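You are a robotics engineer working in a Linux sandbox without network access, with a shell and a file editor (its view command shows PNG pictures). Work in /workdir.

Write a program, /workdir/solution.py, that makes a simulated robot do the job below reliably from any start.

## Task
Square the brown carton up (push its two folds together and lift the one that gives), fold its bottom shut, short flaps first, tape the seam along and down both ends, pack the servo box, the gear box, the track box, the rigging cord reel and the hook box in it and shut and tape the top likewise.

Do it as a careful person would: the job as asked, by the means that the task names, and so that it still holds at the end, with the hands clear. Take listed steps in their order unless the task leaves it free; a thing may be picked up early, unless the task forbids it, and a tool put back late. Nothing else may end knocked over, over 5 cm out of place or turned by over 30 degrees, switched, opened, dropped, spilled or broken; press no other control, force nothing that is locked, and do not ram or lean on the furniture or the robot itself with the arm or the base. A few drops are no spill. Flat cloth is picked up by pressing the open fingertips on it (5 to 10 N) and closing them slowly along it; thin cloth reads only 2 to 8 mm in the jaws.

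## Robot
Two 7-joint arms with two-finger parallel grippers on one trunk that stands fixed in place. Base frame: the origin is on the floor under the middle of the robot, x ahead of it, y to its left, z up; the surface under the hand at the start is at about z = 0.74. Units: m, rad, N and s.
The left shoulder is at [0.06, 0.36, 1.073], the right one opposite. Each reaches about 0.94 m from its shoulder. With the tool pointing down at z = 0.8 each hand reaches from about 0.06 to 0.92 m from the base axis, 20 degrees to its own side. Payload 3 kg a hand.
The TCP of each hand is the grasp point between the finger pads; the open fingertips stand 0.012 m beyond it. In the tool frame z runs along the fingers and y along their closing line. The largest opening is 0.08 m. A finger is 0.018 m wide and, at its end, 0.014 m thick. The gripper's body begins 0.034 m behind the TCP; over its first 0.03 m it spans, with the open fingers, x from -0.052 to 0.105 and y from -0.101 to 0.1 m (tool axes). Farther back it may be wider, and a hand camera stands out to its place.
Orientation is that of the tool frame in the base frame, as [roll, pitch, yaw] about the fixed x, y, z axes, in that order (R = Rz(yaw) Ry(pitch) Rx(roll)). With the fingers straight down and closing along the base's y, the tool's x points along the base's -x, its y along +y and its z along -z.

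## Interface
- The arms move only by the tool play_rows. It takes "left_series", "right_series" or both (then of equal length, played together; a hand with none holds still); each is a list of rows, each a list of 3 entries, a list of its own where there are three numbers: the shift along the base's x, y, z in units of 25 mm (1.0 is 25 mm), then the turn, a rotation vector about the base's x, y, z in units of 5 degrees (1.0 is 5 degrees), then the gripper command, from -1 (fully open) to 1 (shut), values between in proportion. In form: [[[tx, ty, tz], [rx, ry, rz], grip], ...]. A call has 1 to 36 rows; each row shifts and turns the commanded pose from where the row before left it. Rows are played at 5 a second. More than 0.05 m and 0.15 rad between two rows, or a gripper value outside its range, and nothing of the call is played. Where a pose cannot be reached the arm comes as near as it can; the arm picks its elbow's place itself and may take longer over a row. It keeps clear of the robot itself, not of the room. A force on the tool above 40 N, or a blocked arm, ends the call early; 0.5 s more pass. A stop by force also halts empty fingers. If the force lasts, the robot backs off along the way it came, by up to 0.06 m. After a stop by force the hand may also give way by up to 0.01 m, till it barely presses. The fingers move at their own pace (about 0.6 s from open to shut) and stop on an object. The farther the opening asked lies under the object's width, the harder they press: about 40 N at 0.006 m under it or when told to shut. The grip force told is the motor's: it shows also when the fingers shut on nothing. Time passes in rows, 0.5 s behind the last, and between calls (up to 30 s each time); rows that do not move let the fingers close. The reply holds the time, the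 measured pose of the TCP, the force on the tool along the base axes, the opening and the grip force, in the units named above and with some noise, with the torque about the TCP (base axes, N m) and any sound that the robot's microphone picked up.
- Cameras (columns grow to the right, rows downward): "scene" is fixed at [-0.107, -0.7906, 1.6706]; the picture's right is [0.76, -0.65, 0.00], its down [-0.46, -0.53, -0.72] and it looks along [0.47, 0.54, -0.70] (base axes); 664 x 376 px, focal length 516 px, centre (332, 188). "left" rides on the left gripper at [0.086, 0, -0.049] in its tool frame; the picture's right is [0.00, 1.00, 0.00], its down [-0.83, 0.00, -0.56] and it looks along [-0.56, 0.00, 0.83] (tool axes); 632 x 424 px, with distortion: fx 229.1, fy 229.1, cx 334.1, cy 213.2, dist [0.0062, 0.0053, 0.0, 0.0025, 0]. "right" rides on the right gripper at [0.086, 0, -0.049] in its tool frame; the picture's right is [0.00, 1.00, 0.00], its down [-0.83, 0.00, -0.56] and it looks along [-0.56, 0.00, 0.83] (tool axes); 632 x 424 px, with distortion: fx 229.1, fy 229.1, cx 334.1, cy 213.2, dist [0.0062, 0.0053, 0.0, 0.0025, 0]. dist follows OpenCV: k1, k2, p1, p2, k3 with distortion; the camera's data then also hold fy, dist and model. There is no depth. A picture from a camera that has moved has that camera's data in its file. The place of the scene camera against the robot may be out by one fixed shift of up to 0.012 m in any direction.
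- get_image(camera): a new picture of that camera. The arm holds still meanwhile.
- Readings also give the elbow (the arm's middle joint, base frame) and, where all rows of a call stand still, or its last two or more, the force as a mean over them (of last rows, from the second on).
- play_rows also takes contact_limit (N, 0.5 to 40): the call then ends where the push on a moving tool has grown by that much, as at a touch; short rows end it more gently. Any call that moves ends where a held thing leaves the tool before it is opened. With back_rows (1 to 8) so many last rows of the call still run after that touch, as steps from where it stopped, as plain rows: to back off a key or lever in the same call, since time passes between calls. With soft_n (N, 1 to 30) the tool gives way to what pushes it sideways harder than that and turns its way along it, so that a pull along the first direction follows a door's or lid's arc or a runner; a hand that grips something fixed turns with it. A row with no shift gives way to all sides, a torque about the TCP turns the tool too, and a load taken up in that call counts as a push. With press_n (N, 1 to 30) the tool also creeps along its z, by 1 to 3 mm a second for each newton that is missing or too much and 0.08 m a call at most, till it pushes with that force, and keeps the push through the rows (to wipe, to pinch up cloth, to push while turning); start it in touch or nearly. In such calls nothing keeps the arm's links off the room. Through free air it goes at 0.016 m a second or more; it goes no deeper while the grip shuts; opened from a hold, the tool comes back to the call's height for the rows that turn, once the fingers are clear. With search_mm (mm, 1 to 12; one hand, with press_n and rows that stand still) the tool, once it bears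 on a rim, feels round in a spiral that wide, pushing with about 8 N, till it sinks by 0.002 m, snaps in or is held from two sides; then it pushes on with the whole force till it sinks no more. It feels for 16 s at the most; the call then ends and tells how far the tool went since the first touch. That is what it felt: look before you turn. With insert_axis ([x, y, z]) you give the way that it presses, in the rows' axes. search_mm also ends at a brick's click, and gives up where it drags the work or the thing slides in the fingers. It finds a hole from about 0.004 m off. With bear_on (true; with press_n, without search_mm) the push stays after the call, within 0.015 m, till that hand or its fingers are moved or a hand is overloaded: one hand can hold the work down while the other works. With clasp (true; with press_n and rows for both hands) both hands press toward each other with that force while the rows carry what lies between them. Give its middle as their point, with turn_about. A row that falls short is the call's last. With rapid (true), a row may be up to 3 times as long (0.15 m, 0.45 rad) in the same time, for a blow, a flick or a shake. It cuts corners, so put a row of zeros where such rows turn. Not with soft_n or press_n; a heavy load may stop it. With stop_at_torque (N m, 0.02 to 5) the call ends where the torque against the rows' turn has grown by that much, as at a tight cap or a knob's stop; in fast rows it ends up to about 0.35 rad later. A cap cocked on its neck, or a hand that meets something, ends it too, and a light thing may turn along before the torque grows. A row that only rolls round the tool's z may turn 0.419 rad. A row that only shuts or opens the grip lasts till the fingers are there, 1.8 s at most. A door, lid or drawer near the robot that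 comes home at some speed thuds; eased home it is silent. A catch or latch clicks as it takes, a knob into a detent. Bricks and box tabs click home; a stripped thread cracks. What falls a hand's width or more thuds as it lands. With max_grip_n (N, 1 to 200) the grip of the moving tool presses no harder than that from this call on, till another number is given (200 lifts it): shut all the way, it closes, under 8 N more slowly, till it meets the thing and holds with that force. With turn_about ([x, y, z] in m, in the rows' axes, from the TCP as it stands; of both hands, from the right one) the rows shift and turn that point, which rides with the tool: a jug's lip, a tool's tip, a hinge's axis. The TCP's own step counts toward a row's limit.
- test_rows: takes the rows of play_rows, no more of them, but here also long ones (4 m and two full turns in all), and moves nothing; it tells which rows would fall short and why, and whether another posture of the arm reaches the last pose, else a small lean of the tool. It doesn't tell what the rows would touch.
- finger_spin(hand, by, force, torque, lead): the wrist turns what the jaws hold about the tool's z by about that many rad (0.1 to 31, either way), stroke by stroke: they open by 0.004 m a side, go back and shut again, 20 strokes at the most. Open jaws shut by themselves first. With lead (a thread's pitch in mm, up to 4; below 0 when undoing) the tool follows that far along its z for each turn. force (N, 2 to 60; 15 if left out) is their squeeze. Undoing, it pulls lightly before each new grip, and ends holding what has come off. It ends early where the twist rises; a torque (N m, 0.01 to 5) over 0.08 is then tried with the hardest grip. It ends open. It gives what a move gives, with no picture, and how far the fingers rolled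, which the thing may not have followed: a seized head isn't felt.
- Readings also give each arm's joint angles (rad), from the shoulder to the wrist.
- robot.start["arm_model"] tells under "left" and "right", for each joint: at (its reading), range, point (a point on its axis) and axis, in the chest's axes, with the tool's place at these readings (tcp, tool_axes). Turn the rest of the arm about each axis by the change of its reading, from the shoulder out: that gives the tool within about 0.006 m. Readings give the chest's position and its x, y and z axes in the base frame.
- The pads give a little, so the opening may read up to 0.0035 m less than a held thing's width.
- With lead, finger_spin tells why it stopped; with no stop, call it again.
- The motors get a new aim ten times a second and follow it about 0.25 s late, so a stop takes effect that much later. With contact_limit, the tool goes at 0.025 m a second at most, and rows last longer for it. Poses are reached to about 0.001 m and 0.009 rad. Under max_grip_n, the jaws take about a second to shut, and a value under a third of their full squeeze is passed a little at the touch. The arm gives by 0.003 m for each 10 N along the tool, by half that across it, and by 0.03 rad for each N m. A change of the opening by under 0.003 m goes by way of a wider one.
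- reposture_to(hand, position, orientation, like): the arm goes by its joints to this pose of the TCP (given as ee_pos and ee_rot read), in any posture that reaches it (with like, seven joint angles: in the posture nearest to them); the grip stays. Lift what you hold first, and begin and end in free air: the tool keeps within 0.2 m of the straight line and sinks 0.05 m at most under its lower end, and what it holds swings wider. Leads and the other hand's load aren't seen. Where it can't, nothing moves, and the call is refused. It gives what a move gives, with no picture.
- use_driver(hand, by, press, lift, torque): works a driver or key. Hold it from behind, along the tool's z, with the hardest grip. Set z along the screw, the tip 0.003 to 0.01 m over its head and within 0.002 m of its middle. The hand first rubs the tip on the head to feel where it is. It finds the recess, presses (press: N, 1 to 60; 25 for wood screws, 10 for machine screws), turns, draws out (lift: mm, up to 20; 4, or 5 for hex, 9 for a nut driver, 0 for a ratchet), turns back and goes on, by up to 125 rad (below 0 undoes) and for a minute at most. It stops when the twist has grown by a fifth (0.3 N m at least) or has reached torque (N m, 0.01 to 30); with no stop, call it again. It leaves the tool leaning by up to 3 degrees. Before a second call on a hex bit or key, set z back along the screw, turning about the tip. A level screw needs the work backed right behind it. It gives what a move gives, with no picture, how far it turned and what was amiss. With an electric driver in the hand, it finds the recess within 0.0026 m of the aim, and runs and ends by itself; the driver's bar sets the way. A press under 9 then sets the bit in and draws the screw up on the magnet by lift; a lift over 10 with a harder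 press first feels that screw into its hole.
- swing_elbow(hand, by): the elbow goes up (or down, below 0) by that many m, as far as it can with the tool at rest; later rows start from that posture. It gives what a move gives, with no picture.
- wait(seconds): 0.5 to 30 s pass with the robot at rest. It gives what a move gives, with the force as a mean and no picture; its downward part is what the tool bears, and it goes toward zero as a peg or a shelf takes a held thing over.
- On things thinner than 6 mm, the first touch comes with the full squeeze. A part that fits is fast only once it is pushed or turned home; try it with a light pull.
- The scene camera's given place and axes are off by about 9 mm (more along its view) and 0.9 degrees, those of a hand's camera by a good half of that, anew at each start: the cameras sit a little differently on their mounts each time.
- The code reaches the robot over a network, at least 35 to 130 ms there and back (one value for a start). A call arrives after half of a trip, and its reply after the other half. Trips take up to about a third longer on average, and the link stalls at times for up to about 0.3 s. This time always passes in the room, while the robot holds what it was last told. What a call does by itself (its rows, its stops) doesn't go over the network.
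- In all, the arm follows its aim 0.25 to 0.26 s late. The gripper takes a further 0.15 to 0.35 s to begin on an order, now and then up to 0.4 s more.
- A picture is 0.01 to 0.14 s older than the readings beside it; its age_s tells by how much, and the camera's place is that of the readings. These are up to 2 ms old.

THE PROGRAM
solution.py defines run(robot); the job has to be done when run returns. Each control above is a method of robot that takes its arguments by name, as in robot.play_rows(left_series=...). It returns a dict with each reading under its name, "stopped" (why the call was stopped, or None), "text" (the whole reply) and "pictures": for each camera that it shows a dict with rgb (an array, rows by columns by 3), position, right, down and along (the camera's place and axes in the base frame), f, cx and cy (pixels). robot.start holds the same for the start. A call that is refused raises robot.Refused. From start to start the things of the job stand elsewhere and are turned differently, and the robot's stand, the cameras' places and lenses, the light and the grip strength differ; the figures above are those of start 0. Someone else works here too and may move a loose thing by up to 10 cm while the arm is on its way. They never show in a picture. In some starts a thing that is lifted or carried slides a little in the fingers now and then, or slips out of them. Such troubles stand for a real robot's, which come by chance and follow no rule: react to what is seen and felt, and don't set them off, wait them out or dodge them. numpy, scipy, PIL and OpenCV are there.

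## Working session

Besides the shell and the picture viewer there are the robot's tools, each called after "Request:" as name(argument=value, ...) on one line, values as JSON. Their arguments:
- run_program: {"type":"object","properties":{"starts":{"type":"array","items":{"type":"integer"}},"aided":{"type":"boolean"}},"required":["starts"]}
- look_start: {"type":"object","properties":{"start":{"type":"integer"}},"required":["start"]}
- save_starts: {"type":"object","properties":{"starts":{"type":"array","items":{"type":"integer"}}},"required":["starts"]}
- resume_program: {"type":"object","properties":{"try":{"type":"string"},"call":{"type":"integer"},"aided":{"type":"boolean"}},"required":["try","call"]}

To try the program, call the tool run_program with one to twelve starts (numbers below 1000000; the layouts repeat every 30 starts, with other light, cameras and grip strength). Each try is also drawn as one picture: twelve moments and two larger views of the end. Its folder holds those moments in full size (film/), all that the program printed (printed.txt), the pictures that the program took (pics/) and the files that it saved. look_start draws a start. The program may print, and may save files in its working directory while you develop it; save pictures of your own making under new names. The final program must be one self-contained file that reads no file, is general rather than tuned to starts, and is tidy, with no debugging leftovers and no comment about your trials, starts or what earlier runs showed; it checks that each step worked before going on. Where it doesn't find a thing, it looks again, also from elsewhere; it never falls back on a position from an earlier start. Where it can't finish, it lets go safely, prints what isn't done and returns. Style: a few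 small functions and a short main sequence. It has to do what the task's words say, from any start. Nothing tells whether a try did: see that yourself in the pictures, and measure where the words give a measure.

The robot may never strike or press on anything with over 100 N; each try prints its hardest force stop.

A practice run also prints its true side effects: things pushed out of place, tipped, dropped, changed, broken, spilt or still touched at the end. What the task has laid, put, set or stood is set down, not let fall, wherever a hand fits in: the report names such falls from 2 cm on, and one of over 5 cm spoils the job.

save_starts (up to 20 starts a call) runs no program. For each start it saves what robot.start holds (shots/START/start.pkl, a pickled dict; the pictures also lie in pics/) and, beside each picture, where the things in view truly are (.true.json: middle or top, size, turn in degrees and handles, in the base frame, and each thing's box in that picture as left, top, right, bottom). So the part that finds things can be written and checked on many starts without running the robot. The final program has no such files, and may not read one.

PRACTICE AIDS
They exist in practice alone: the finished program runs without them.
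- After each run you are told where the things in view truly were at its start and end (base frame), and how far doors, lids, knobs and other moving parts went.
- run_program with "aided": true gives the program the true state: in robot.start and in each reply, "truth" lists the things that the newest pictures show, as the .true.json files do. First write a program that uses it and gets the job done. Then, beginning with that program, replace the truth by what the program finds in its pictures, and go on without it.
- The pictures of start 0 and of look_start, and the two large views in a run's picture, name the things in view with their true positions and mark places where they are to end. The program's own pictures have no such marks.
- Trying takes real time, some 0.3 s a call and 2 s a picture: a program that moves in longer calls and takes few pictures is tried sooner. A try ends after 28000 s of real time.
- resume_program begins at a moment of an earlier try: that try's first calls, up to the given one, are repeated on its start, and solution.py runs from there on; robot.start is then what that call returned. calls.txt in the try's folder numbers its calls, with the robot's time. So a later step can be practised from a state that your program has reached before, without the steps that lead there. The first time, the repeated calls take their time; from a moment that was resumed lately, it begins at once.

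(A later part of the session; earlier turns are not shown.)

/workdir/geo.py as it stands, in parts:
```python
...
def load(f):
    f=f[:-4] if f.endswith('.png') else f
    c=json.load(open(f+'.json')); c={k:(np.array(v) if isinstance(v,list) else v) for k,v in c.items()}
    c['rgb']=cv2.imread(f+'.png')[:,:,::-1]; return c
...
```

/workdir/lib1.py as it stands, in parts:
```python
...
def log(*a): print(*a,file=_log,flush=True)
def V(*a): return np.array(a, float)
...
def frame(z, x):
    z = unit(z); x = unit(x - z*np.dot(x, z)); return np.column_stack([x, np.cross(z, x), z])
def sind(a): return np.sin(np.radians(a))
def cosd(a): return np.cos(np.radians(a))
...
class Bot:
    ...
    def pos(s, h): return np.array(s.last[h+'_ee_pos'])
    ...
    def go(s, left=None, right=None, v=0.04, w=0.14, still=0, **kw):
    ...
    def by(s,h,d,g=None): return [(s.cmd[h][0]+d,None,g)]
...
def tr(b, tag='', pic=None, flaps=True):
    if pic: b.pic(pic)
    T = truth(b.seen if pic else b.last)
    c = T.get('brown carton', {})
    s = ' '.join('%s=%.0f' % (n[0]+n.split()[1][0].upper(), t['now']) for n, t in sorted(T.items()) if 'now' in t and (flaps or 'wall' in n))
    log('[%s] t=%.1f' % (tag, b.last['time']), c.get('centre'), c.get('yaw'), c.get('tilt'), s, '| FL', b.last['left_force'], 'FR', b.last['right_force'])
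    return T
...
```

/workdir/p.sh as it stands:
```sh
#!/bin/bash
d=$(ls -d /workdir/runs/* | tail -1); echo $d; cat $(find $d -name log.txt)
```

```bash
cd /workdir; ./p.sh
```

```text
/workdir/runs/012_start3
[pre] t=6.7 [0.478, -0.089, 0.742] -89.0 0 bW=178 lW=2 rW=2 | FL [-2.7, 22.5, 6.6] FR [0.2, -25.0, 3.2]
[45] t=10.1 [0.479, -0.13, 0.742] -89.0 0 bW=134 lW=46 rW=46 | FL [0.6, 4.4, 1.9] FR [0.0, -3.3, 1.2]
[57] t=12.0 [0.479, -0.144, 0.745] -89.0 2 bW=129 lW=51 rW=51 | FL [0.3, 9.9, 2.2] FR [-0.2, -8.2, 0.3]
    [0.0554 0.0139] [-0.2493  0.1281]
[69] t=13.7 [0.48, -0.159, 0.746] -90.0 2 bW=124 lW=56 rW=56 | FL [-0.4, 19.3, 8.8] FR [0.9, -14.4, 1.8]
    [0.0441 0.0161] [-0.2524  0.1391]
[78] t=15.3 [0.482, -0.179, 0.743] -90.0 1 bW=113 lW=67 rW=67 | FL [-1.8, 23.7, 15.6] FR [2.3, -17.5, 0.8]
    [0.0319 0.0194] [-0.2528  0.1441]
[87] t=16.9 [0.482, -0.199, 0.742] -91.0 0 bW=104 lW=76 rW=76 | FL [-2.0, 28.2, 18.6] FR [0.2, -20.0, 5.4]
    [0.0209 0.0216] [-0.2536  0.1486]
[leftoff] t=19.4 [0.479, -0.14, 0.742] -89.0 0 bW=154 rW=26 | FL [-0.2, 0.0, 0.7] FR [0.5, -0.2, -0.4]
[108] t=21.5 [0.479, -0.14, 0.742] -89.0 0 bW=154 lW=26 rW=26 | FL [-0.9, 0.9, 0.7] FR [-0.8, -0.5, -0.1]
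    [-0.1994  0.1426]
[136] t=23.9 [0.479, -0.14, 0.742] -89.0 0 bW=154 lW=26 rW=26 | FL [0.5, 0.1, 0.5] FR [-0.3, -0.4, -0.5]
    [-0.1454  0.1105]
[172] t=26.6 [0.479, -0.129, 0.742] -89.0 0 bW=174 lW=6 rW=6 | FL [-0.3, 0.3, 0.2] FR [-0.1, 0.1, -0.1]
    [-0.107   0.0379]
[held] t=37.2 [0.479, -0.129, 0.742] -89.0 0 bW=174 lW=6 rW=6 | FL [-0.9, -0.1, -0.1] FR [0.0, 0.4, -0.2]
[134] t=40.0 [0.479, -0.129, 0.742] -89.0 0 bW=173 lW=7 rW=7 | FL [-0.6, -0.2, -0.3] FR [0.9, -0.8, 0.8]
[105] t=42.2 [0.479, -0.129, 0.742] -89.0 0 bW=173 rW=7 | FL [-0.2, -0.2, -1.3] FR [0.2, -0.6, 0.2]
[85] t=44.0 [0.479, -0.129, 0.742] -89.0 0 bW=173 rW=7 | FL [0.5, -0.1, -0.5] FR [0.0, -1.1, -0.6]
[65] t=45.7 [0.479, -0.129, 0.742] -89.0 0 bW=173 rW=7 | FL [-0.7, 0.4, 0.1] FR [-1.5, -0.2, -0.5]
[rel] t=47.0 [0.479, -0.129, 0.742] -89.0 0 bB=0 bT=0 bW=173 rB=-0 rT=-0 rW=7 | FL [0.5, 1.2, 0.6] FR [0.7, 0.1, 0.8]
[10s] t=57.7 [0.479, -0.129, 0.742] -89.0 0 bW=173 rW=7 | FL [0.8, 0.6, 0.2] FR [0.0, -0.3, 0.8]
```

```bash
cd /workdir && ls && cat lib1.py && cat sq.py && cat e1.py && cat mk.sh p.sh
```

```text
dbg.py
e1.py
geo.py
lib0.py
lib1.py
mk.sh
mont.py
p.sh
pics
runs
shots
solution.py
sq.py
start0
v
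import numpy as np, cv2, json, pickle
from scipy.spatial.transform import Rotation as Rot, Slerp
np.set_printoptions(precision=4, suppress=True, linewidth=160)
X, Y, Z = np.eye(3)
HANDS=('left','right')
_log=open('log.txt','w')
def log(*a): print(*a,file=_log,flush=True)
def V(*a): return np.array(a, float)
def unit(v): return np.asarray(v,float)/np.linalg.norm(v)
def rot(axis, deg): return Rot.from_rotvec(unit(axis)*np.radians(deg)).as_matrix()
def frame(z, x):
    z = unit(z); x = unit(x - z*np.dot(x, z)); return np.column_stack([x, np.cross(z, x), z])
def sind(a): return np.sin(np.radians(a))
def cosd(a): return np.cos(np.radians(a))
DOWN = frame(-Z, -X)
class Bot:
    def __init__(s, robot):
        s.r = robot; s.last = robot.start
        s.grip = {h: (1 if s.last[h+'_finger_force']>5 else 1 - 2*min(1, s.last[h+'_opening']/0.08)) for h in HANDS}
        s.cmd = {}
        for h in HANDS: s.sync(h)
    def sync(s,h): s.cmd[h]=(s.pos(h),s.ori(h))
    def pos(s, h): return np.array(s.last[h+'_ee_pos'])
    def ori(s, h): return Rot.from_euler('xyz', s.last[h+'_ee_rot']).as_matrix()
    def rows(s, h, way, v, w):
        (p, R), g = s.cmd[h], s.grip[h]
        out = []
        for q in way:
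            p1 = p if q[0] is None else np.array(q[0],float); R1 = R if len(q)<2 or q[1] is None else q[1]
            if len(q)>2 and q[2] is not None: g = q[2]
            rv = Rot.from_matrix(R1@R.T).as_rotvec()
            n = max(1, int(np.ceil(max(np.linalg.norm(p1-p)/v, np.linalg.norm(rv)/w)-1e-6)))
            out += [[list((p1-p)/n/0.025), list(np.degrees(rv)/n/5), float(g)]]*n
            p, R = p1, R1
        s.grip[h] = g; s.cmd[h]=(p,R)
        return out
    def go(s, left=None, right=None, v=0.04, w=0.14, still=0, **kw):
        ser = {h: s.rows(h, way, v, w) for h, way in (('left',left),('right',right)) if way}
        n = max(map(len, ser.values()))+still
        for h in ser: ser[h] = ser[h] + [[[0,0,0],[0,0,0],s.grip[h]]]*(n-len(ser[h]))
        for i in range(0, n, 36):
            s.last = s.r.play_rows(**{h+'_series': r[i:i+36] for h, r in ser.items()}, **kw)
            if s.last['stopped']:
                log('STOP', s.last['stopped'][:150])
                for h in ser: s.sync(h)
                break
            extra=[l for l in s.last['text'].split('\n') if not l.startswith(('time','left_','right_','chest','left joints','right joints','stops so'))]
            if extra: log('TXT',extra)
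        for h in ser:
            e=np.linalg.norm(s.pos(h)-s.cmd[h][0]); er=Rot.from_matrix(s.ori(h)@s.cmd[h][1].T).magnitude()
            if e>.008+.0005*np.linalg.norm(s.last[h+'_force']) or er>.08: log('OFF',h,s.pos(h)-s.cmd[h][0],round(er,3),s.last[h+'_joint angles']); s.sync(h)
        return s.last
    def by(s,h,d,g=None): return [(s.cmd[h][0]+d,None,g)]
    def pic(s, cam):
        s.seen = s.r.get_image(camera=cam)
        return s.seen['pictures'][cam]
def truth(r): return {t['name'].replace('brown carton ',''): t for t in r.get('truth', [])}
def tr(b, tag='', pic=None, flaps=True):
    if pic: b.pic(pic)
    T = truth(b.seen if pic else b.last)
    c = T.get('brown carton', {})
    s = ' '.join('%s=%.0f' % (n[0]+n.split()[1][0].upper(), t['now']) for n, t in sorted(T.items()) if 'now' in t and (flaps or 'wall' in n))
    log('[%s] t=%.1f' % (tag, b.last['time']), c.get('centre'), c.get('yaw'), c.get('tilt'), s, '| FL', b.last['left_force'], 'FR', b.last['right_force'])
    return T
def which(robot):
    p=V(*truth(robot.start)['back wall']['pivot'][:2])
    L=[(.462,-.322),(.426,-.317),(.433,-.334),(.48,-.328),(.458,-.382),(.474,-.426),(.466,-.43),(.481,-.428),(.421,-.327),(.394,-.415),(.497,-.375),(.493,-.383),(.564,-.428),(.518,-.33),(.627,-.42),(.455,-.323),(.519,-.321),(.544,-.331),(.591,-.416),(.494,-.431),(.616,-.431),(.459,-.37),(.675,-.361),(.515,-.376),(.447,-.326),(.599,-.427),(.58,-.274),(.431,-.377),(.42,-.263),(.43,-.325)]
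    return int(np.argmin(np.linalg.norm(np.array(L)-p,axis=1)))
def cframe(T):
    c=V(*T['brown carton']['centre']); c[2]=.74; a=np.radians(T['brown carton']['yaw'])
    u=-V(np.cos(a),np.sin(a),0); return c,u,np.cross(u,Z)
def square(b,c,u,w,far=174):
    loc=lambda h:((b.pos(h)-c)@np.column_stack([u,Z])).round(4)
    P=lambda a,z:c+u*a+Z*z
    lam=22
    RL=frame(-Z,u); RR=frame(-Z*cosd(lam)-u*sind(lam),-u)
    E=lambda a,z:(P(a,z)-RR@V(-.009,0,.012),RR)
    L=P(.113,.0145); Rr=E(-.248,.002)[0]
    b.go(left=[(L+Z*.1,RL,0)],right=[(Rr+Z*.1,RR,0)])
    b.go(left=[(L,RL)],right=[(Rr,RR)],v=.02)
    b.go(left=b.by('left',-u*.015),right=b.by('right',u*.015),v=.003,still=2)
    tr(b,'pre',flaps=False)
    lw,rw=[],[]
    for th,rel in [(4,0),(6,0),(8,0),(10,.2),(12,.3),(14,.4),(17,.5),(20,.6),(24,.65),(28,.7),(32,.75),(36,.8),(40,.85),(45,.85)]:
        lw.append((P(.098+rel*.011-.14*(1-cosd(th)),.0145),)); rw.append(E(-.233-rel*.011,.002+.14*(sind(th)-sind(2))))
    b.go(left=lw,right=rw,v=.02)
    tr(b,45,'scene',flaps=False)
    for ths in ((48,51,54,57),(60,63,66,69),(72,75,78),(81,84,87)):
        lw,rw=[],[]
        for th in ths:
            f=-.04+.14*cosd(th)
            lw.append((P(f+max(.0075,.046-.050*cosd(th)/sind(th)+.002/sind(th)),.0145),))
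            rw.append(E(-.2425,.002+.14*(sind(th)-sind(2))-np.interp(th,[45,80],[0,.004])))
        b.go(left=lw,right=rw,v=.02,still=2)
        tr(b,th,flaps=False); log('   ',loc('left'),loc('right'))
    b.go(left=b.by('left',u*.05+Z*.01)+b.by('left',u*.15+Z*.2),v=.03)
    T=tr(b,'leftoff','left',flaps=False)
    J=-.24-.14*-cosd(87)
    arc=lambda th:E(J-.131*cosd(th)-.003*sind(th),.003+.131*sind(th)-.003*cosd(th))
    for ths in (range(92,110,4),range(112,140,4),range(140,far+1,4)):
        b.go(right=[arc(t) for t in ths],v=.02,still=2); tr(b,ths[-1],flaps=False); log('   ',loc('right'))
    b.last=b.r.wait(seconds=10); tr(b,'held','scene',flaps=False)
    for ths in (range(far,130,-5),range(130,100,-5),range(100,80,-5),range(80,60,-5)):
        b.go(right=[arc(t) for t in ths],v=.02,still=2); tr(b,ths[-1],flaps=False)
    b.go(right=b.by('right',-u*.02+Z*.1))
    tr(b,'rel','scene')
def run(robot):
    b = Bot(robot)
    c,u,w=cframe(truth(robot.start))
    square(b,c,u,w)
    b.last=robot.wait(seconds=10); tr(b,'10s',flaps=False)
#!/bin/bash
cat "$@" > /workdir/solution.py
#!/bin/bash
d=$(ls -d /workdir/runs/* | tail -1); echo $d; cat $(find $d -name log.txt)
```

```bash
cd /workdir && cat geo.py mont.py && ls runs runs/012_start3 runs/012_start3/* | head -80 && cat shots/3/pics/000_scene.true.json | head -150
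```

```text
import numpy as np, cv2, json
def load(f):
    f=f[:-4] if f.endswith('.png') else f
    c=json.load(open(f+'.json')); c={k:(np.array(v) if isinstance(v,list) else v) for k,v in c.items()}
    c['rgb']=cv2.imread(f+'.png')[:,:,::-1]; return c
def project(c,P):
    d=np.asarray(P,float)-c['position']; z=d@c['along']; x=d@c['right']/z; y=d@c['down']/z
    if 'dist' in c:
        k1,k2,p1,p2,k3=c['dist']; r2=x*x+y*y; k=1+k1*r2+k2*r2**2+k3*r2**3
        x,y=x*k+2*p1*x*y+p2*(r2+2*x*x), y*k+p1*(r2+2*y*y)+2*p2*x*y
    return np.stack([c['cx']+c['f']*x, c['cy']+c.get('fy',c['f'])*y],-1)
def ray(c,uv):
    K=np.array([[c['f'],0,c['cx']],[0,c.get('fy',c['f']),c['cy']],[0,0,1]])
    n=cv2.undistortPoints(np.array(uv,float).reshape(-1,1,2),K,np.array(c.get('dist',np.zeros(5)),float)).reshape(-1,2)
    return n[:,:1]*c['right']+n[:,1:]*c['down']+c['along']
def onz(c,uv,z):
    r=ray(c,uv); return c['position']+r*((z-c['position'][2])/r[:,2:])
def ortho(c,x0,x1,y0,y1,z,res=0.0003,grid=0.01):
    xs=np.arange(x1,x0,-res); ys=np.arange(y1,y0,-res)
    P=np.stack(list(np.meshgrid(xs,ys,indexing='ij'))+[np.full((len(xs),len(ys)),z)],-1)
    uv=project(c,P).astype(np.float32)
    im=cv2.remap(np.ascontiguousarray(c['rgb'][:,:,::-1]),uv[...,0],uv[...,1],cv2.INTER_CUBIC)
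    if grid:
        o=im.copy()
        for x in np.arange(np.ceil(x0/grid),x1/grid)*grid:
            r=int(round((x1-x)/res)); cv2.line(o,(0,r),(im.shape[1],r),(255,255,0),1); cv2.putText(im,'%.2f'%x,(0,r),0,.4,(0,0,0),1)
        for y in np.arange(np.ceil(y0/grid),y1/grid)*grid:
            r=int(round((y1-y)/res)); cv2.line(o,(r,0),(r,im.shape[0]),(255,255,0),1); cv2.putText(im,'%d'%round(y*100),(r,12),0,.4,(0,0,0),1)
        im=cv2.addWeighted(im,.75,o,.25,0)
    return im
import sys,cv2,numpy as np
# usage: mont.py out cols scale files...
out,cols,sc=sys.argv[1],int(sys.argv[2]),float(sys.argv[3])
ims=[]
for f in sys.argv[4:]:
    flip=f.endswith('@'); f=f.rstrip('@')
    im=cv2.imread(f)
    if flip: im=im[::-1,::-1].copy()
    im=cv2.resize(im,None,fx=sc,fy=sc,interpolation=cv2.INTER_CUBIC if sc>1 else cv2.INTER_AREA)
    cv2.putText(im,f.split('/')[-1][:-4],(4,14),0,0.5,(0,255,255),1)
    ims.append(im)
H=max(i.shape[0] for i in ims);W=max(i.shape[1] for i in ims)
ims=[cv2.copyMakeBorder(i,0,H-i.shape[0],0,W-i.shape[1],0) for i in ims]
while len(ims)%cols: ims.append(np.zeros_like(ims[0]))
cv2.imwrite(out,np.vstack([np.hstack(ims[i:i+cols]) for i in range(0,len(ims),cols)]))
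runs/012_start3/calls.txt
runs/012_start3/film.png
runs/012_start3/log.txt
runs/012_start3/printed.txt
runs/012_start3/solution.py

runs:
003_start0
004_start0
005_start3
006_start3
007_start11
007_start3
007_start4
008_start3
009_start3
010_start3
011_start3
012_start3

runs/012_start3:
calls.txt
film
film.png
log.txt
pics
printed.txt
solution.py

runs/012_start3/film:
00_0s.png
01_7s.png
02_10s.png
03_15s.png
04_22s.png
05_27s.png
06_37s.png
07_37s.png
08_44s.png
09_47s.png
10_58s.png
11_58s.png

runs/012_start3/pics:
000_left.json
000_left.png
000_right.json
000_right.png
000_scene.json
000_scene.png
006_scene.json
006_scene.png
013_left.json
013_left.png
021_scene.json
021_scene.png
028_scene.json
028_scene.png
{"time_s": 0.0, "things": [{"name": "brown carton", "centre": [0.478, -0.088, 0.742], "size": [0.2, 0.091, 0.004], "yaw": -89.0, "tilt": 0, "foot_top_z": [0.74, 0.743]}, {"name": "servo box", "centre": [0.428, 0.194, 0.759], "size": [0.062, 0.044, 0.026], "yaw": -87.0, "tilt": 0, "foot_top_z": [0.746, 0.772], "box": [273, 145, 297, 170]}, {"name": "brown carton inside", "top": [0.438, -0.088, 0.813], "size": [0.188, 0.128], "yaw": -89.0}, {"name": "gear box", "centre": [0.427, 0.094, 0.758], "size": [0.056, 0.05, 0.024], "yaw": -96.0, "tilt": 0, "foot_top_z": [0.746, 0.77], "box": [280, 169, 305, 194]}, {"name": "track box", "centre": [0.338, 0.187, 0.76], "size": [0.084, 0.036, 0.028], "yaw": -94.0, "tilt": 0, "foot_top_z": [0.746, 0.774], "box": [239, 149, 257, 180]}, {"name": "rigging cord reel", "centre": [0.337, 0.085, 0.76], "size": [0.044, 0.044, 0.028], "yaw": 89.0, "tilt": 0, "foot_top_z": [0.746, 0.774], "box": [242, 178, 264, 201]}, {"name": "hook box", "centre": [0.514, 0.128, 0.761], "size": [0.07, 0.034, 0.03], "yaw": -85.0, "tilt": 0, "foot_top_z":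 [0.746, 0.776], "box": [315, 152, 338, 181]}, {"name": "brown carton back wall", "centre": [0.479, -0.228, 0.751], "moves": "turns", "axis": [-1.0, -0.01, 0.0], "pivot": [0.48, -0.328, 0.749], "now": 178.0, "shut_open": [90.0, 0.0], "box": [318, 242, 406, 343]}, {"name": "yellow duster", "centre": [0.585, 0.359, 0.756], "corners": [[0.486, 0.293, 0.744], [0.499, 0.246, 0.757], [0.677, 0.455, 0.758], [0.616, 0.446, 0.741]], "top_z": 0.788, "box": [299, 99, 353, 147]}, {"name": "brown carton back top flap", "centre": [0.56, -0.227, 0.751], "handles": [[0.588, -0.226, 0.751]], "moves": "turns", "axis": [-0.01, 1.0, 0.0], "pivot": [0.525, -0.227, 0.751], "now": 0.0, "shut_open": [90.0, 0.0], "box": [365, 237, 445, 327]}, {"name": "blue bench towel", "centre": [0.445, 0.39, 0.756], "corners": [[0.369, 0.348, 0.757], [0.478, 0.295, 0.765], [0.556, 0.427, 0.743], [0.494, 0.541, 0.741]], "top_z": 0.792, "box": [252, 99, 315, 141]}, {"name": "brown carton right wall", "centre": [0.479, -0.258, 0.744], "moves": "turns", "axis": [-1.0, -0.01, 0.0], "pivot": [0.479, -0.188, 0.743], "now": 2.0, "shut_open": [90.0, 0.0], "box": [352, 330, 404, 344]}, {"name": "brown carton right top flap", "centre": [0.557, -0.257, 0.744], "handles": [[0.584, -0.257, 0.744]], "moves": "turns", "axis": [0.01, -1.0, 0.03], "pivot": [0.521, -0.257, 0.744], "now": -0.0, "shut_open": [90.0, 0.0], "box": [406, 318, 443, 329]}, {"name": "goods board", "centre": [0.422, 0.144, 0.743], "size": [0.2, 0.27, 0.006], "yaw": -91.0, "tilt": 0, "foot_top_z": [0.74, 0.746], "box": [226, 145, 354, 211]}, {"name": "brown carton back bottom flap", "centre": [0.398, -0.228, 0.751], "handles": [[0.371, -0.261, 0.751]], "moves": "turns", "axis": [0.01, -1.0, 0.0], "pivot": [0.433, -0.228, 0.751], "now": 0.0, "shut_open": [90.0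, 0.0], "box": [282, 253, 350, 352]}, {"name": "brown carton right bottom flap", "centre": [0.402, -0.258, 0.744], "handles": [[0.374, -0.236, 0.743]], "moves": "turns", "axis": [-0.01, 1.0, -0.03], "pivot": [0.438, -0.258, 0.744], "now": -0.0, "shut_open": [90.0, 0.0], "box": [308, 341, 350, 353]}]}
```

View /workdir/runs/012_start3/film.png

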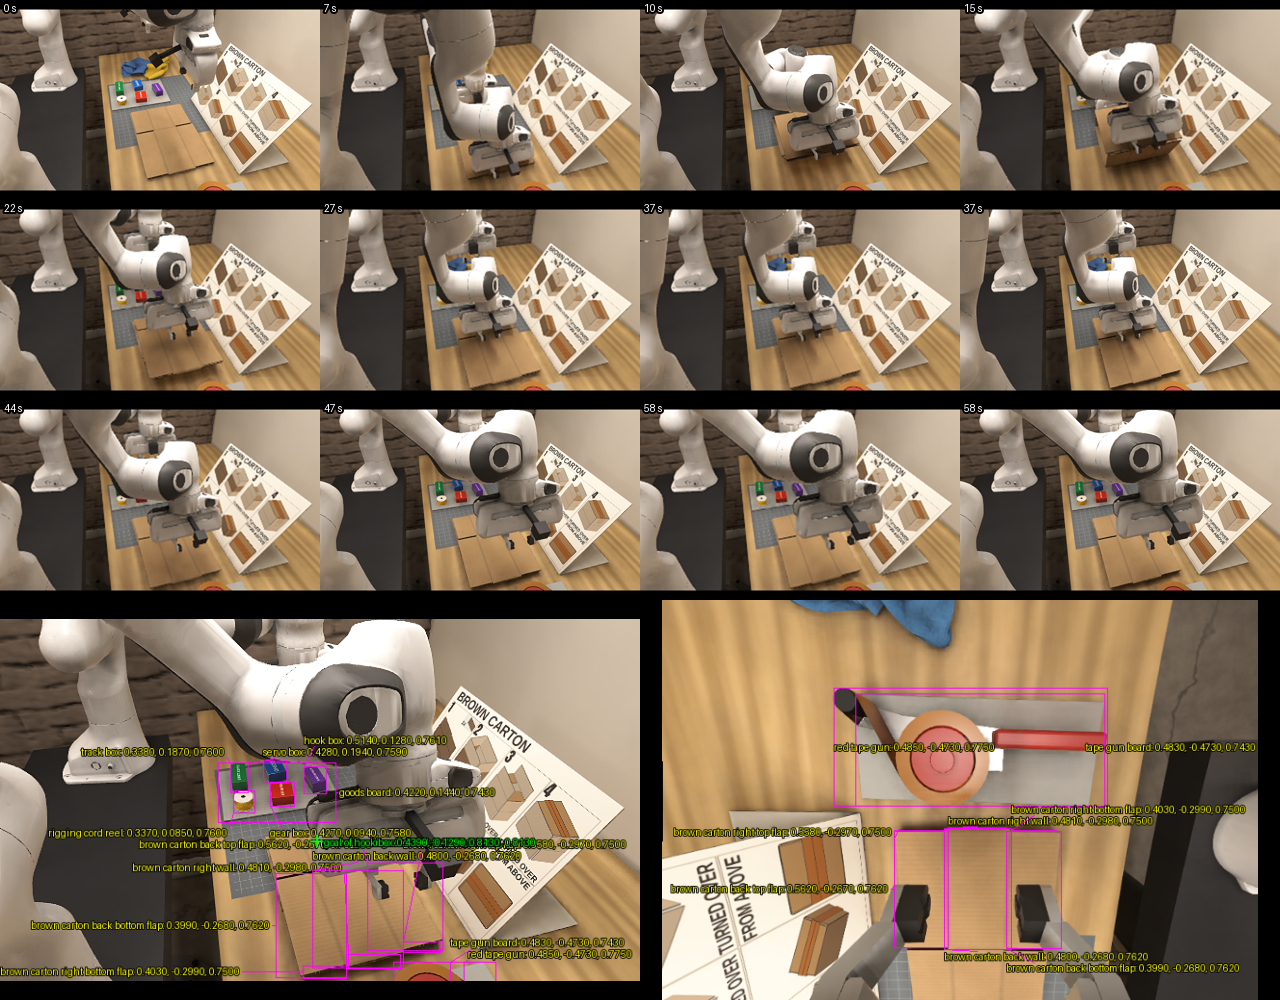

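```bash
cd /workdir && ./p.sh; python3 -c "
import pickle
s=pickle.load(open('shots/3/start.pkl','rb'))
import pprint
pprint.pprint(s['arm_model'])
print(s.keys())
"
```

```text
/workdir/runs/012_start3
[pre] t=6.7 [0.478, -0.089, 0.742] -89.0 0 bW=178 lW=2 rW=2 | FL [-2.7, 22.5, 6.6] FR [0.2, -25.0, 3.2]
[45] t=10.1 [0.479, -0.13, 0.742] -89.0 0 bW=134 lW=46 rW=46 | FL [0.6, 4.4, 1.9] FR [0.0, -3.3, 1.2]
[57] t=12.0 [0.479, -0.144, 0.745] -89.0 2 bW=129 lW=51 rW=51 | FL [0.3, 9.9, 2.2] FR [-0.2, -8.2, 0.3]
    [0.0554 0.0139] [-0.2493  0.1281]
[69] t=13.7 [0.48, -0.159, 0.746] -90.0 2 bW=124 lW=56 rW=56 | FL [-0.4, 19.3, 8.8] FR [0.9, -14.4, 1.8]
    [0.0441 0.0161] [-0.2524  0.1391]
[78] t=15.3 [0.482, -0.179, 0.743] -90.0 1 bW=113 lW=67 rW=67 | FL [-1.8, 23.7, 15.6] FR [2.3, -17.5, 0.8]
    [0.0319 0.0194] [-0.2528  0.1441]
[87] t=16.9 [0.482, -0.199, 0.742] -91.0 0 bW=104 lW=76 rW=76 | FL [-2.0, 28.2, 18.6] FR [0.2, -20.0, 5.4]
    [0.0209 0.0216] [-0.2536  0.1486]
[leftoff] t=19.4 [0.479, -0.14, 0.742] -89.0 0 bW=154 rW=26 | FL [-0.2, 0.0, 0.7] FR [0.5, -0.2, -0.4]
[108] t=21.5 [0.479, -0.14, 0.742] -89.0 0 bW=154 lW=26 rW=26 | FL [-0.9, 0.9, 0.7] FR [-0.8, -0.5, -0.1]
    [-0.1994  0.1426]
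[136] t=23.9 [0.479, -0.14, 0.742] -89.0 0 bW=154 lW=26 rW=26 | FL [0.5, 0.1, 0.5] FR [-0.3, -0.4, -0.5]
    [-0.1454  0.1105]
[172] t=26.6 [0.479, -0.129, 0.742] -89.0 0 bW=174 lW=6 rW=6 | FL [-0.3, 0.3, 0.2] FR [-0.1, 0.1, -0.1]
    [-0.107   0.0379]
[held] t=37.2 [0.479, -0.129, 0.742] -89.0 0 bW=174 lW=6 rW=6 | FL [-0.9, -0.1, -0.1] FR [0.0, 0.4, -0.2]
[134] t=40.0 [0.479, -0.129, 0.742] -89.0 0 bW=173 lW=7 rW=7 | FL [-0.6, -0.2, -0.3] FR [0.9, -0.8, 0.8]
[105] t=42.2 [0.479, -0.129, 0.742] -89.0 0 bW=173 rW=7 | FL [-0.2, -0.2, -1.3] FR [0.2, -0.6, 0.2]
[85] t=44.0 [0.479, -0.129, 0.742] -89.0 0 bW=173 rW=7 | FL [0.5, -0.1, -0.5] FR [0.0, -1.1, -0.6]
[65] t=45.7 [0.479, -0.129, 0.742] -89.0 0 bW=173 rW=7 | FL [-0.7, 0.4, 0.1] FR [-1.5, -0.2, -0.5]
[rel] t=47.0 [0.479, -0.129, 0.742] -89.0 0 bB=0 bT=0 bW=173 rB=-0 rT=-0 rW=7 | FL [0.5, 1.2, 0.6] FR [0.7, 0.1, 0.8]
[10s] t=57.7 [0.479, -0.129, 0.742] -89.0 0 bW=173 rW=7 | FL [0.8, 0.6, 0.2] FR [0.0, -0.3, 0.8]
{'left': {'at': [0.11397,
                 -0.25028,
                 0.10402,
                 2.46982,
                 0.03229,
                 0.92118,
                 0.19565],
          'axis': [[0.0, 0.0, -1.0],
                   [0.1137, 0.9935, 0.0],
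                   [0.246, -0.0281, -0.9689],
                   [0.213, 0.9767, 0.0257],
                   [-0.7811, 0.1544, 0.605],
                   [0.1939, 0.981, 0.0],
                   [0.0002, 0.0, 1.0]],
          'point': [[0.06, 0.36, 0.0],
                    [0.06, 0.36, 0.0],
                    [-0.0178, 0.3689, 0.3062],
                    [0.0603, 0.3513, 0.3265],
                    [0.4086, 0.2798, 0.1598],
                    [0.4086, 0.2798, 0.1598],
                    [0.4949, 0.2627, 0.0528]],
          'range': [[-2.86234, 2.86234],
                    [-1.72788, 1.72788],
                    [-2.86234, 2.86234],
                    [0.10472, 3.03687],
                    [-2.86234, 2.86234],
                    [-0.57596, 3.12414],
                    [-3.64774, 2.07694]],
          'slides': [False, False, False, False, False, False, False],
          'tcp': [0.4949, 0.2627, -0.0472],
          'tool_axes': [[-1.0, -0.0005, 0.0002],
                        [-0.0005, 1.0, 0.0],
                        [-0.0002, 0.0, -1.0]]},
 'right': {'at': [0.13387,
                  -0.21974,
                  0.12113,
                  2.37853,
                  0.03159,
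                  0.98157,
                  0.23405],
           'axis': [[0.0, 0.0, 1.0],
                    [-0.1335, 0.991, 0.0],
                    [-0.216, -0.0291, 0.976],
                    [-0.2493, 0.9681, -0.0263],
                    [0.8086, 0.1931, -0.5558],
                    [-0.2324, 0.9726, -0.0001],
                    [-0.0002, -0.0001, -1.0]],
           'point': [[0.06, -0.36, 0.0],
                     [0.06, -0.36, 0.0],
                     [-0.0083, -0.3692, 0.3084],
                     [0.0696, -0.3487, 0.3263],
                     [0.4241, -0.2613, 0.1814],
                     [0.4241, -0.2613, 0.1814],
                     [0.5097, -0.2409, 0.0744]],
           'range': [[-2.86234, 2.86234],
                     [-1.72788, 1.72788],
                     [-2.86234, 2.86234],
                     [0.10472, 3.03687],
                     [-2.86234, 2.86234],
                     [-0.57596, 3.12414],
                     [-3.64774, 2.07694]],
           'slides': [False, False, False, False, False, False, False],
           'tcp': [0.5096, -0.2409, -0.0256],
           'tool_axes': [[-1.0, -0.0005, 0.0002],
                         [-0.0005, 1.0, -0.0001],
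                         [-0.0002, -0.0001, -1.0]]}}
dict_keys(['stopped', 'text', 'time', 'left_ee_pos', 'left_ee_rot', 'left_force', 'left_wrist_torque', 'left_opening', 'left_finger_force', 'left_joint angles', 'left_elbow', 'right_ee_pos', 'right_ee_rot', 'right_force', 'right_wrist_torque', 'right_opening', 'right_finger_force', 'right_joint angles', 'right_elbow', 'chest position', 'chest axes', 'pictures', 'arm_model'])
```

```bash
cd /workdir && cat > sq.py <<'E'
def square(b,c,u,w,far=174,hold=0):
    loc=lambda h:((b.pos(h)-c)@np.column_stack([u,Z])).round(4)
    P=lambda a,z:c+u*a+Z*z
    def E(a,z,lam=22):
        RR=frame(-Z*cosd(lam)-u*sind(lam),-u)
        return (P(a,z)-RR@V(-.009,0,.012),RR)
    RL=frame(-Z,u)
    L=P(.113,.0145); Rr,RR=E(-.248,.002)
    b.go(left=[(L+Z*.1,RL,0)],right=[(Rr+Z*.1,RR,0)])
    b.go(left=[(L,RL)],right=[(Rr,RR)],v=.02)
    b.go(left=b.by('left',-u*.015),right=b.by('right',u*.015),v=.003,still=2)
    tr(b,'pre',flaps=False)
    lw,rw=[],[]
    for th,rel in [(4,0),(6,0),(8,0),(10,.2),(12,.3),(14,.4),(17,.5),(20,.6),(24,.65),(28,.7),(32,.75),(36,.8),(40,.85),(45,.85)]:
        lw.append((P(.098+rel*.011-.14*(1-cosd(th)),.0145),)); rw.append(E(-.233-rel*.011,.002+.14*(sind(th)-sind(2))))
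    b.go(left=lw,right=rw,v=.02)
    tr(b,45,'scene',flaps=False)
    for ths in ((48,51,54,57),(60,63,66,69),(72,75,78),(81,84,87,90,93)):
        lw,rw=[],[]
        for th in ths:
            f=-.04+.14*cosd(th)
            lw.append((P(f+max(.0075,.047-.0685*cosd(th)),max(.0145,.0685*sind(th)-.036)),))
            rw.append(E(-.2425,.002+.14*(sind(th)-sind(2)),np.interp(th,[45,90],[22,10])))
        b.go(left=lw,right=rw,v=.02,still=2)
        tr(b,th,flaps=False); log('   ',loc('left'),loc('right'))
    for z in (.125,.115,.11,.105):
        b.go(right=[E(-.2425-(.137-z)*.176,z,10)],v=.005,still=2); tr(b,z,flaps=False); log('   ',loc('left'),loc('right'))
        if b.last['right_force'][2]>8: break
    b.go(left=b.by('left',u*.05+Z*.01)+b.by('left',u*.15+Z*.2),v=.03)
    T=tr(b,'leftoff','left',flaps=False)
    J=-.24
    arc=lambda th:E(J-.108*cosd(th)-.003*sind(th),.003+.108*sind(th)-.003*cosd(th),10)
    for ths in (range(92,110,4),range(112,140,4),range(140,far+1,4)):
        b.go(right=[arc(t) for t in ths],v=.02,still=2); tr(b,ths[-1],flaps=False); log('   ',loc('right'))
    b.last=b.r.wait(seconds=10); tr(b,'held','scene',flaps=False)
    for ths in (range(far,130,-5),range(130,100,-5),range(100,80,-5),range(80,60,-5)):
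        b.go(right=[arc(t) for t in ths],v=.02,still=2); tr(b,ths[-1],flaps=False)
    b.go(right=b.by('right',-u*.02+Z*.1))
    tr(b,'rel','scene')
E
./mk.sh lib1.py sq.py e1.py
```

```text
(no output)
```

Request:
run_program(starts=[3], aided=true)

```text
start 3: the program ran to its end; ended at 59 s after 24 calls; force stops 0; side effects: none; picture: runs/013_start3/film.png
truly, at the start (base frame, m): brown carton middle [0.478, -0.088, 0.742], turned -89.0 degrees; servo box middle [0.428, 0.194, 0.759], turned -87.0 degrees; brown carton inside top [0.438, -0.088, 0.813], turned -89.0 degrees; gear box middle [0.427, 0.094, 0.758], turned -96.0 degrees; track box middle [0.338, 0.187, 0.76], turned -94.0 degrees; rigging cord reel middle [0.337, 0.085, 0.76], turned 89.0 degrees; hook box middle [0.514, 0.128, 0.761], turned -85.0 degrees; brown carton back wall middle [0.479, -0.228, 0.751], turned to 178.0 degrees (shut 90.0, open 0.0); yellow duster middle [0.585, 0.359, 0.756]; brown carton back top flap middle [0.56, -0.227, 0.751], turned to 0.0 degrees (shut 90.0, open 0.0); blue bench towel middle [0.445, 0.39, 0.756]; brown carton right wall middle [0.479, -0.258, 0.744], turned to 2.0 degrees (shut 90.0, open 0.0); brown carton right top flap middle [0.557, -0.257, 0.744], turned to -0.0 degrees (shut 90.0, open 0.0); goods board middle [0.422, 0.144, 0.743], turned -91.0 degrees; brown carton back bottom flap middle [0.398, -0.228, 0.751], turned to 0.0 degrees (shut 90.0, open 0.0); brown carton right bottom flap middle [0.402, -0.258, 0.744], turned to -0.0 degrees (shut 90.0, open 0.0)
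truly, at the end (base frame, m): brown carton middle [0.48, -0.105, 0.742], turned -91.0 degrees; servo box middle [0.428, 0.194, 0.759], turned -87.0 degrees; brown carton inside top [0.441, -0.105, 0.813], turned -91.0 degrees; gear box middle [0.427, 0.094, 0.758], turned -96.0 degrees; track box middle [0.338, 0.187, 0.76], turned -94.0 degrees; rigging cord reel middle [0.337, 0.085, 0.76], turned 89.0 degrees; hook box middle [0.514, 0.128, 0.761], turned -85.0 degrees; red tape gun middle [0.485, -0.473, 0.775], turned -1.0 degrees; tape gun board middle [0.483, -0.473, 0.743], turned -91.0 degrees; brown carton right wall middle [0.478, -0.275, 0.754], turned to 10.0 degrees (shut 90.0, open 0.0); brown carton back wall middle [0.479, -0.243, 0.77], turned to 170.0 degrees (shut 90.0, open 0.0); goods board middle [0.422, 0.144, 0.743], turned -91.0 degrees; brown carton right top flap middle [0.556, -0.276, 0.754], turned to -0.0 degrees (shut 90.0, open 0.0); brown carton right bottom flap middle [0.401, -0.274, 0.754], turned to -0.0 degrees (shut 90.0, open 0.0); brown carton back top flap middle [0.56, -0.244, 0.77], turned to 0.0 degrees (shut 90.0, open 0.0); brown carton left wall middle [0.481, -0.074, 0.758], turned to 10.0 degrees (shut 90.0, open 0.0)
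truly, parts that move: brown carton back wall turns from 90 (shut) to 0 (open) degrees: 178 at the start, 86.7 to 178 on the way, 170 at the end; brown carton back top flap turns from 90 (shut) to 0 (open) degrees: 0 at the start, 0 to 0 on the way, 0 at the end; brown carton right wall turns from 90 (shut) to 0 (open) degrees: 2 at the start, 2 to 93.3 on the way, 10 at the end; brown carton right top flap turns from 90 (shut) to 0 (open) degrees: -0 at the start, -0 to -0 on the way, -0 at the end; brown carton back bottom flap turns from 90 (shut) to 0 (open) degrees: 0 at the start, 0 to 0 on the way, 0 at the end; brown carton right bottom flap turns from 90 (shut) to 0 (open) degrees: -0 at the start, -0 to -0 on the way, -0 at the end; brown carton left wall turns from 90 (shut) to 0 (open) degrees: 2 at the start, 2 to 93.3 on the way, 10 at the end; brown carton left bottom flap turns from 90 (shut) to 0 (open) degrees: 0 at the start, 0 to 0 on the way, 0 at the end
```

```bash
cd /workdir && ./p.sh
```

```text
/workdir/runs/013_start3
[pre] t=6.5 [0.478, -0.089, 0.742] -89.0 0 bW=178 lW=2 rW=2 | FL [-3.7, 22.9, 9.4] FR [0.1, -24.3, 3.3]
[45] t=9.9 [0.479, -0.13, 0.742] -89.0 0 bW=135 lW=45 rW=45 | FL [0.4, 5.1, 1.3] FR [0.4, -4.1, 1.8]
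[57] t=11.7 [0.479, -0.149, 0.743] -89.0 1 bW=126 lW=54 rW=54 | FL [-0.3, 8.5, 0.9] FR [0.3, -7.4, 0.6]
    [0.0491 0.0205] [-0.2505  0.1293]
[69] t=13.5 [0.48, -0.177, 0.742] -89.0 0 bW=112 lW=68 rW=68 | FL [-0.5, 10.3, 4.2] FR [0.1, -9.1, 0.8]
    [0.0355 0.0289] [-0.2512  0.1414]
[78] t=15.1 [0.481, -0.198, 0.742] -90.0 0 bW=104 lW=76 rW=76 | FL [-1.0, 13.9, 5.7] FR [1.1, -9.3, 1.5]
    [0.0252 0.0321] [-0.2522  0.1486]
[93] t=17.1 [0.481, -0.238, 0.742] -89.0 0 bW=87 lW=93 rW=93 | FL [0.0, 12.8, 2.2] FR [1.7, -10.1, 2.6]
    [0.0081 0.032 ] [-0.2525  0.1518]
[0.125] t=18.6 [0.481, -0.237, 0.742] -89.0 0 bW=87 lW=93 rW=93 | FL [-0.7, 12.4, 0.4] FR [0.2, -9.9, 9.8]
    [0.0087 0.0308] [-0.2541  0.1428]
[leftoff] t=21.2 [0.478, -0.157, 0.742] -89.0 0 bW=139 rW=41 | FL [-0.1, 0.8, -0.6] FR [0.2, -0.4, -0.7]
[108] t=23.2 [0.478, -0.157, 0.742] -89.0 0 bW=139 rW=41 | FL [-0.1, -0.7, -0.6] FR [-0.3, -0.5, -0.3]
    [-0.2173  0.1198]
[136] t=25.6 [0.48, -0.136, 0.742] -90.0 0 bW=149 lW=31 rW=31 | FL [-0.6, -0.5, -0.1] FR [0.2, 0.0, -0.9]
    [-0.1717  0.0932]
[172] t=28.4 [0.48, -0.106, 0.742] -91.0 0 bW=174 lW=6 rW=6 | FL [0.4, -0.3, -0.6] FR [0.4, 1.1, -0.2]
    [-0.1411  0.0345]
[held] t=38.9 [0.48, -0.106, 0.742] -91.0 0 bW=174 lW=6 rW=6 | FL [0.7, 0.0, 0.8] FR [-0.2, -1.3, -0.2]
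[134] t=41.8 [0.48, -0.105, 0.742] -91.0 0 bW=170 lW=10 rW=10 | FL [-0.2, 0.5, 0.2] FR [0.5, 0.1, 0.5]
[105] t=44.0 [0.48, -0.105, 0.742] -91.0 0 bW=170 rW=10 | FL [0.3, 0.4, 0.0] FR [-0.2, -0.7, -0.7]
[85] t=45.7 [0.48, -0.105, 0.742] -91.0 0 bW=170 rW=10 | FL [0.2, 0.5, -1.5] FR [0.6, 0.2, 0.6]
[65] t=47.5 [0.48, -0.105, 0.742] -91.0 0 bW=170 rW=10 | FL [-0.3, 0.4, 0.7] FR [0.6, 0.2, 0.1]
[rel] t=48.7 [0.48, -0.105, 0.742] -91.0 0 bT=0 bW=170 lW=10 rB=-0 rT=-0 rW=10 | FL [0.9, 0.4, 0.7] FR [0.3, 0.1, -0.3]
[10s] t=59.3 [0.48, -0.105, 0.742] -91.0 0 bW=170 lW=10 rW=10 | FL [-0.1, 0.1, -0.3] FR [-0.6, -0.8, -0.1]
```

```bash
cd /workdir && python3 - <<'E'
s=open('sq.py').read()
a=s.index("    for z in (.125"); z=s.index("    b.go(left=b.by('left',u*.05")
s=s[:a]+"""    for z in (.115,.105,.099,.095):
        b.go(right=[E(-.2425-(.137-z)*.176,z,10)],v=.005,still=2); tr(b,z,flaps=False); log('   ',loc('left'),loc('right'))
"""+s[z:]
s=s.replace("J-.108*cosd(th)-.003*sind(th),.003+.108*sind(th)","J-.094*cosd(th)-.003*sind(th),.003+.094*sind(th)").replace("range(92,110,4)","range(88,110,4)")
open('sq.py','w').write(s)
E
./mk.sh lib1.py sq.py e1.py
```

```text
(no output)
```

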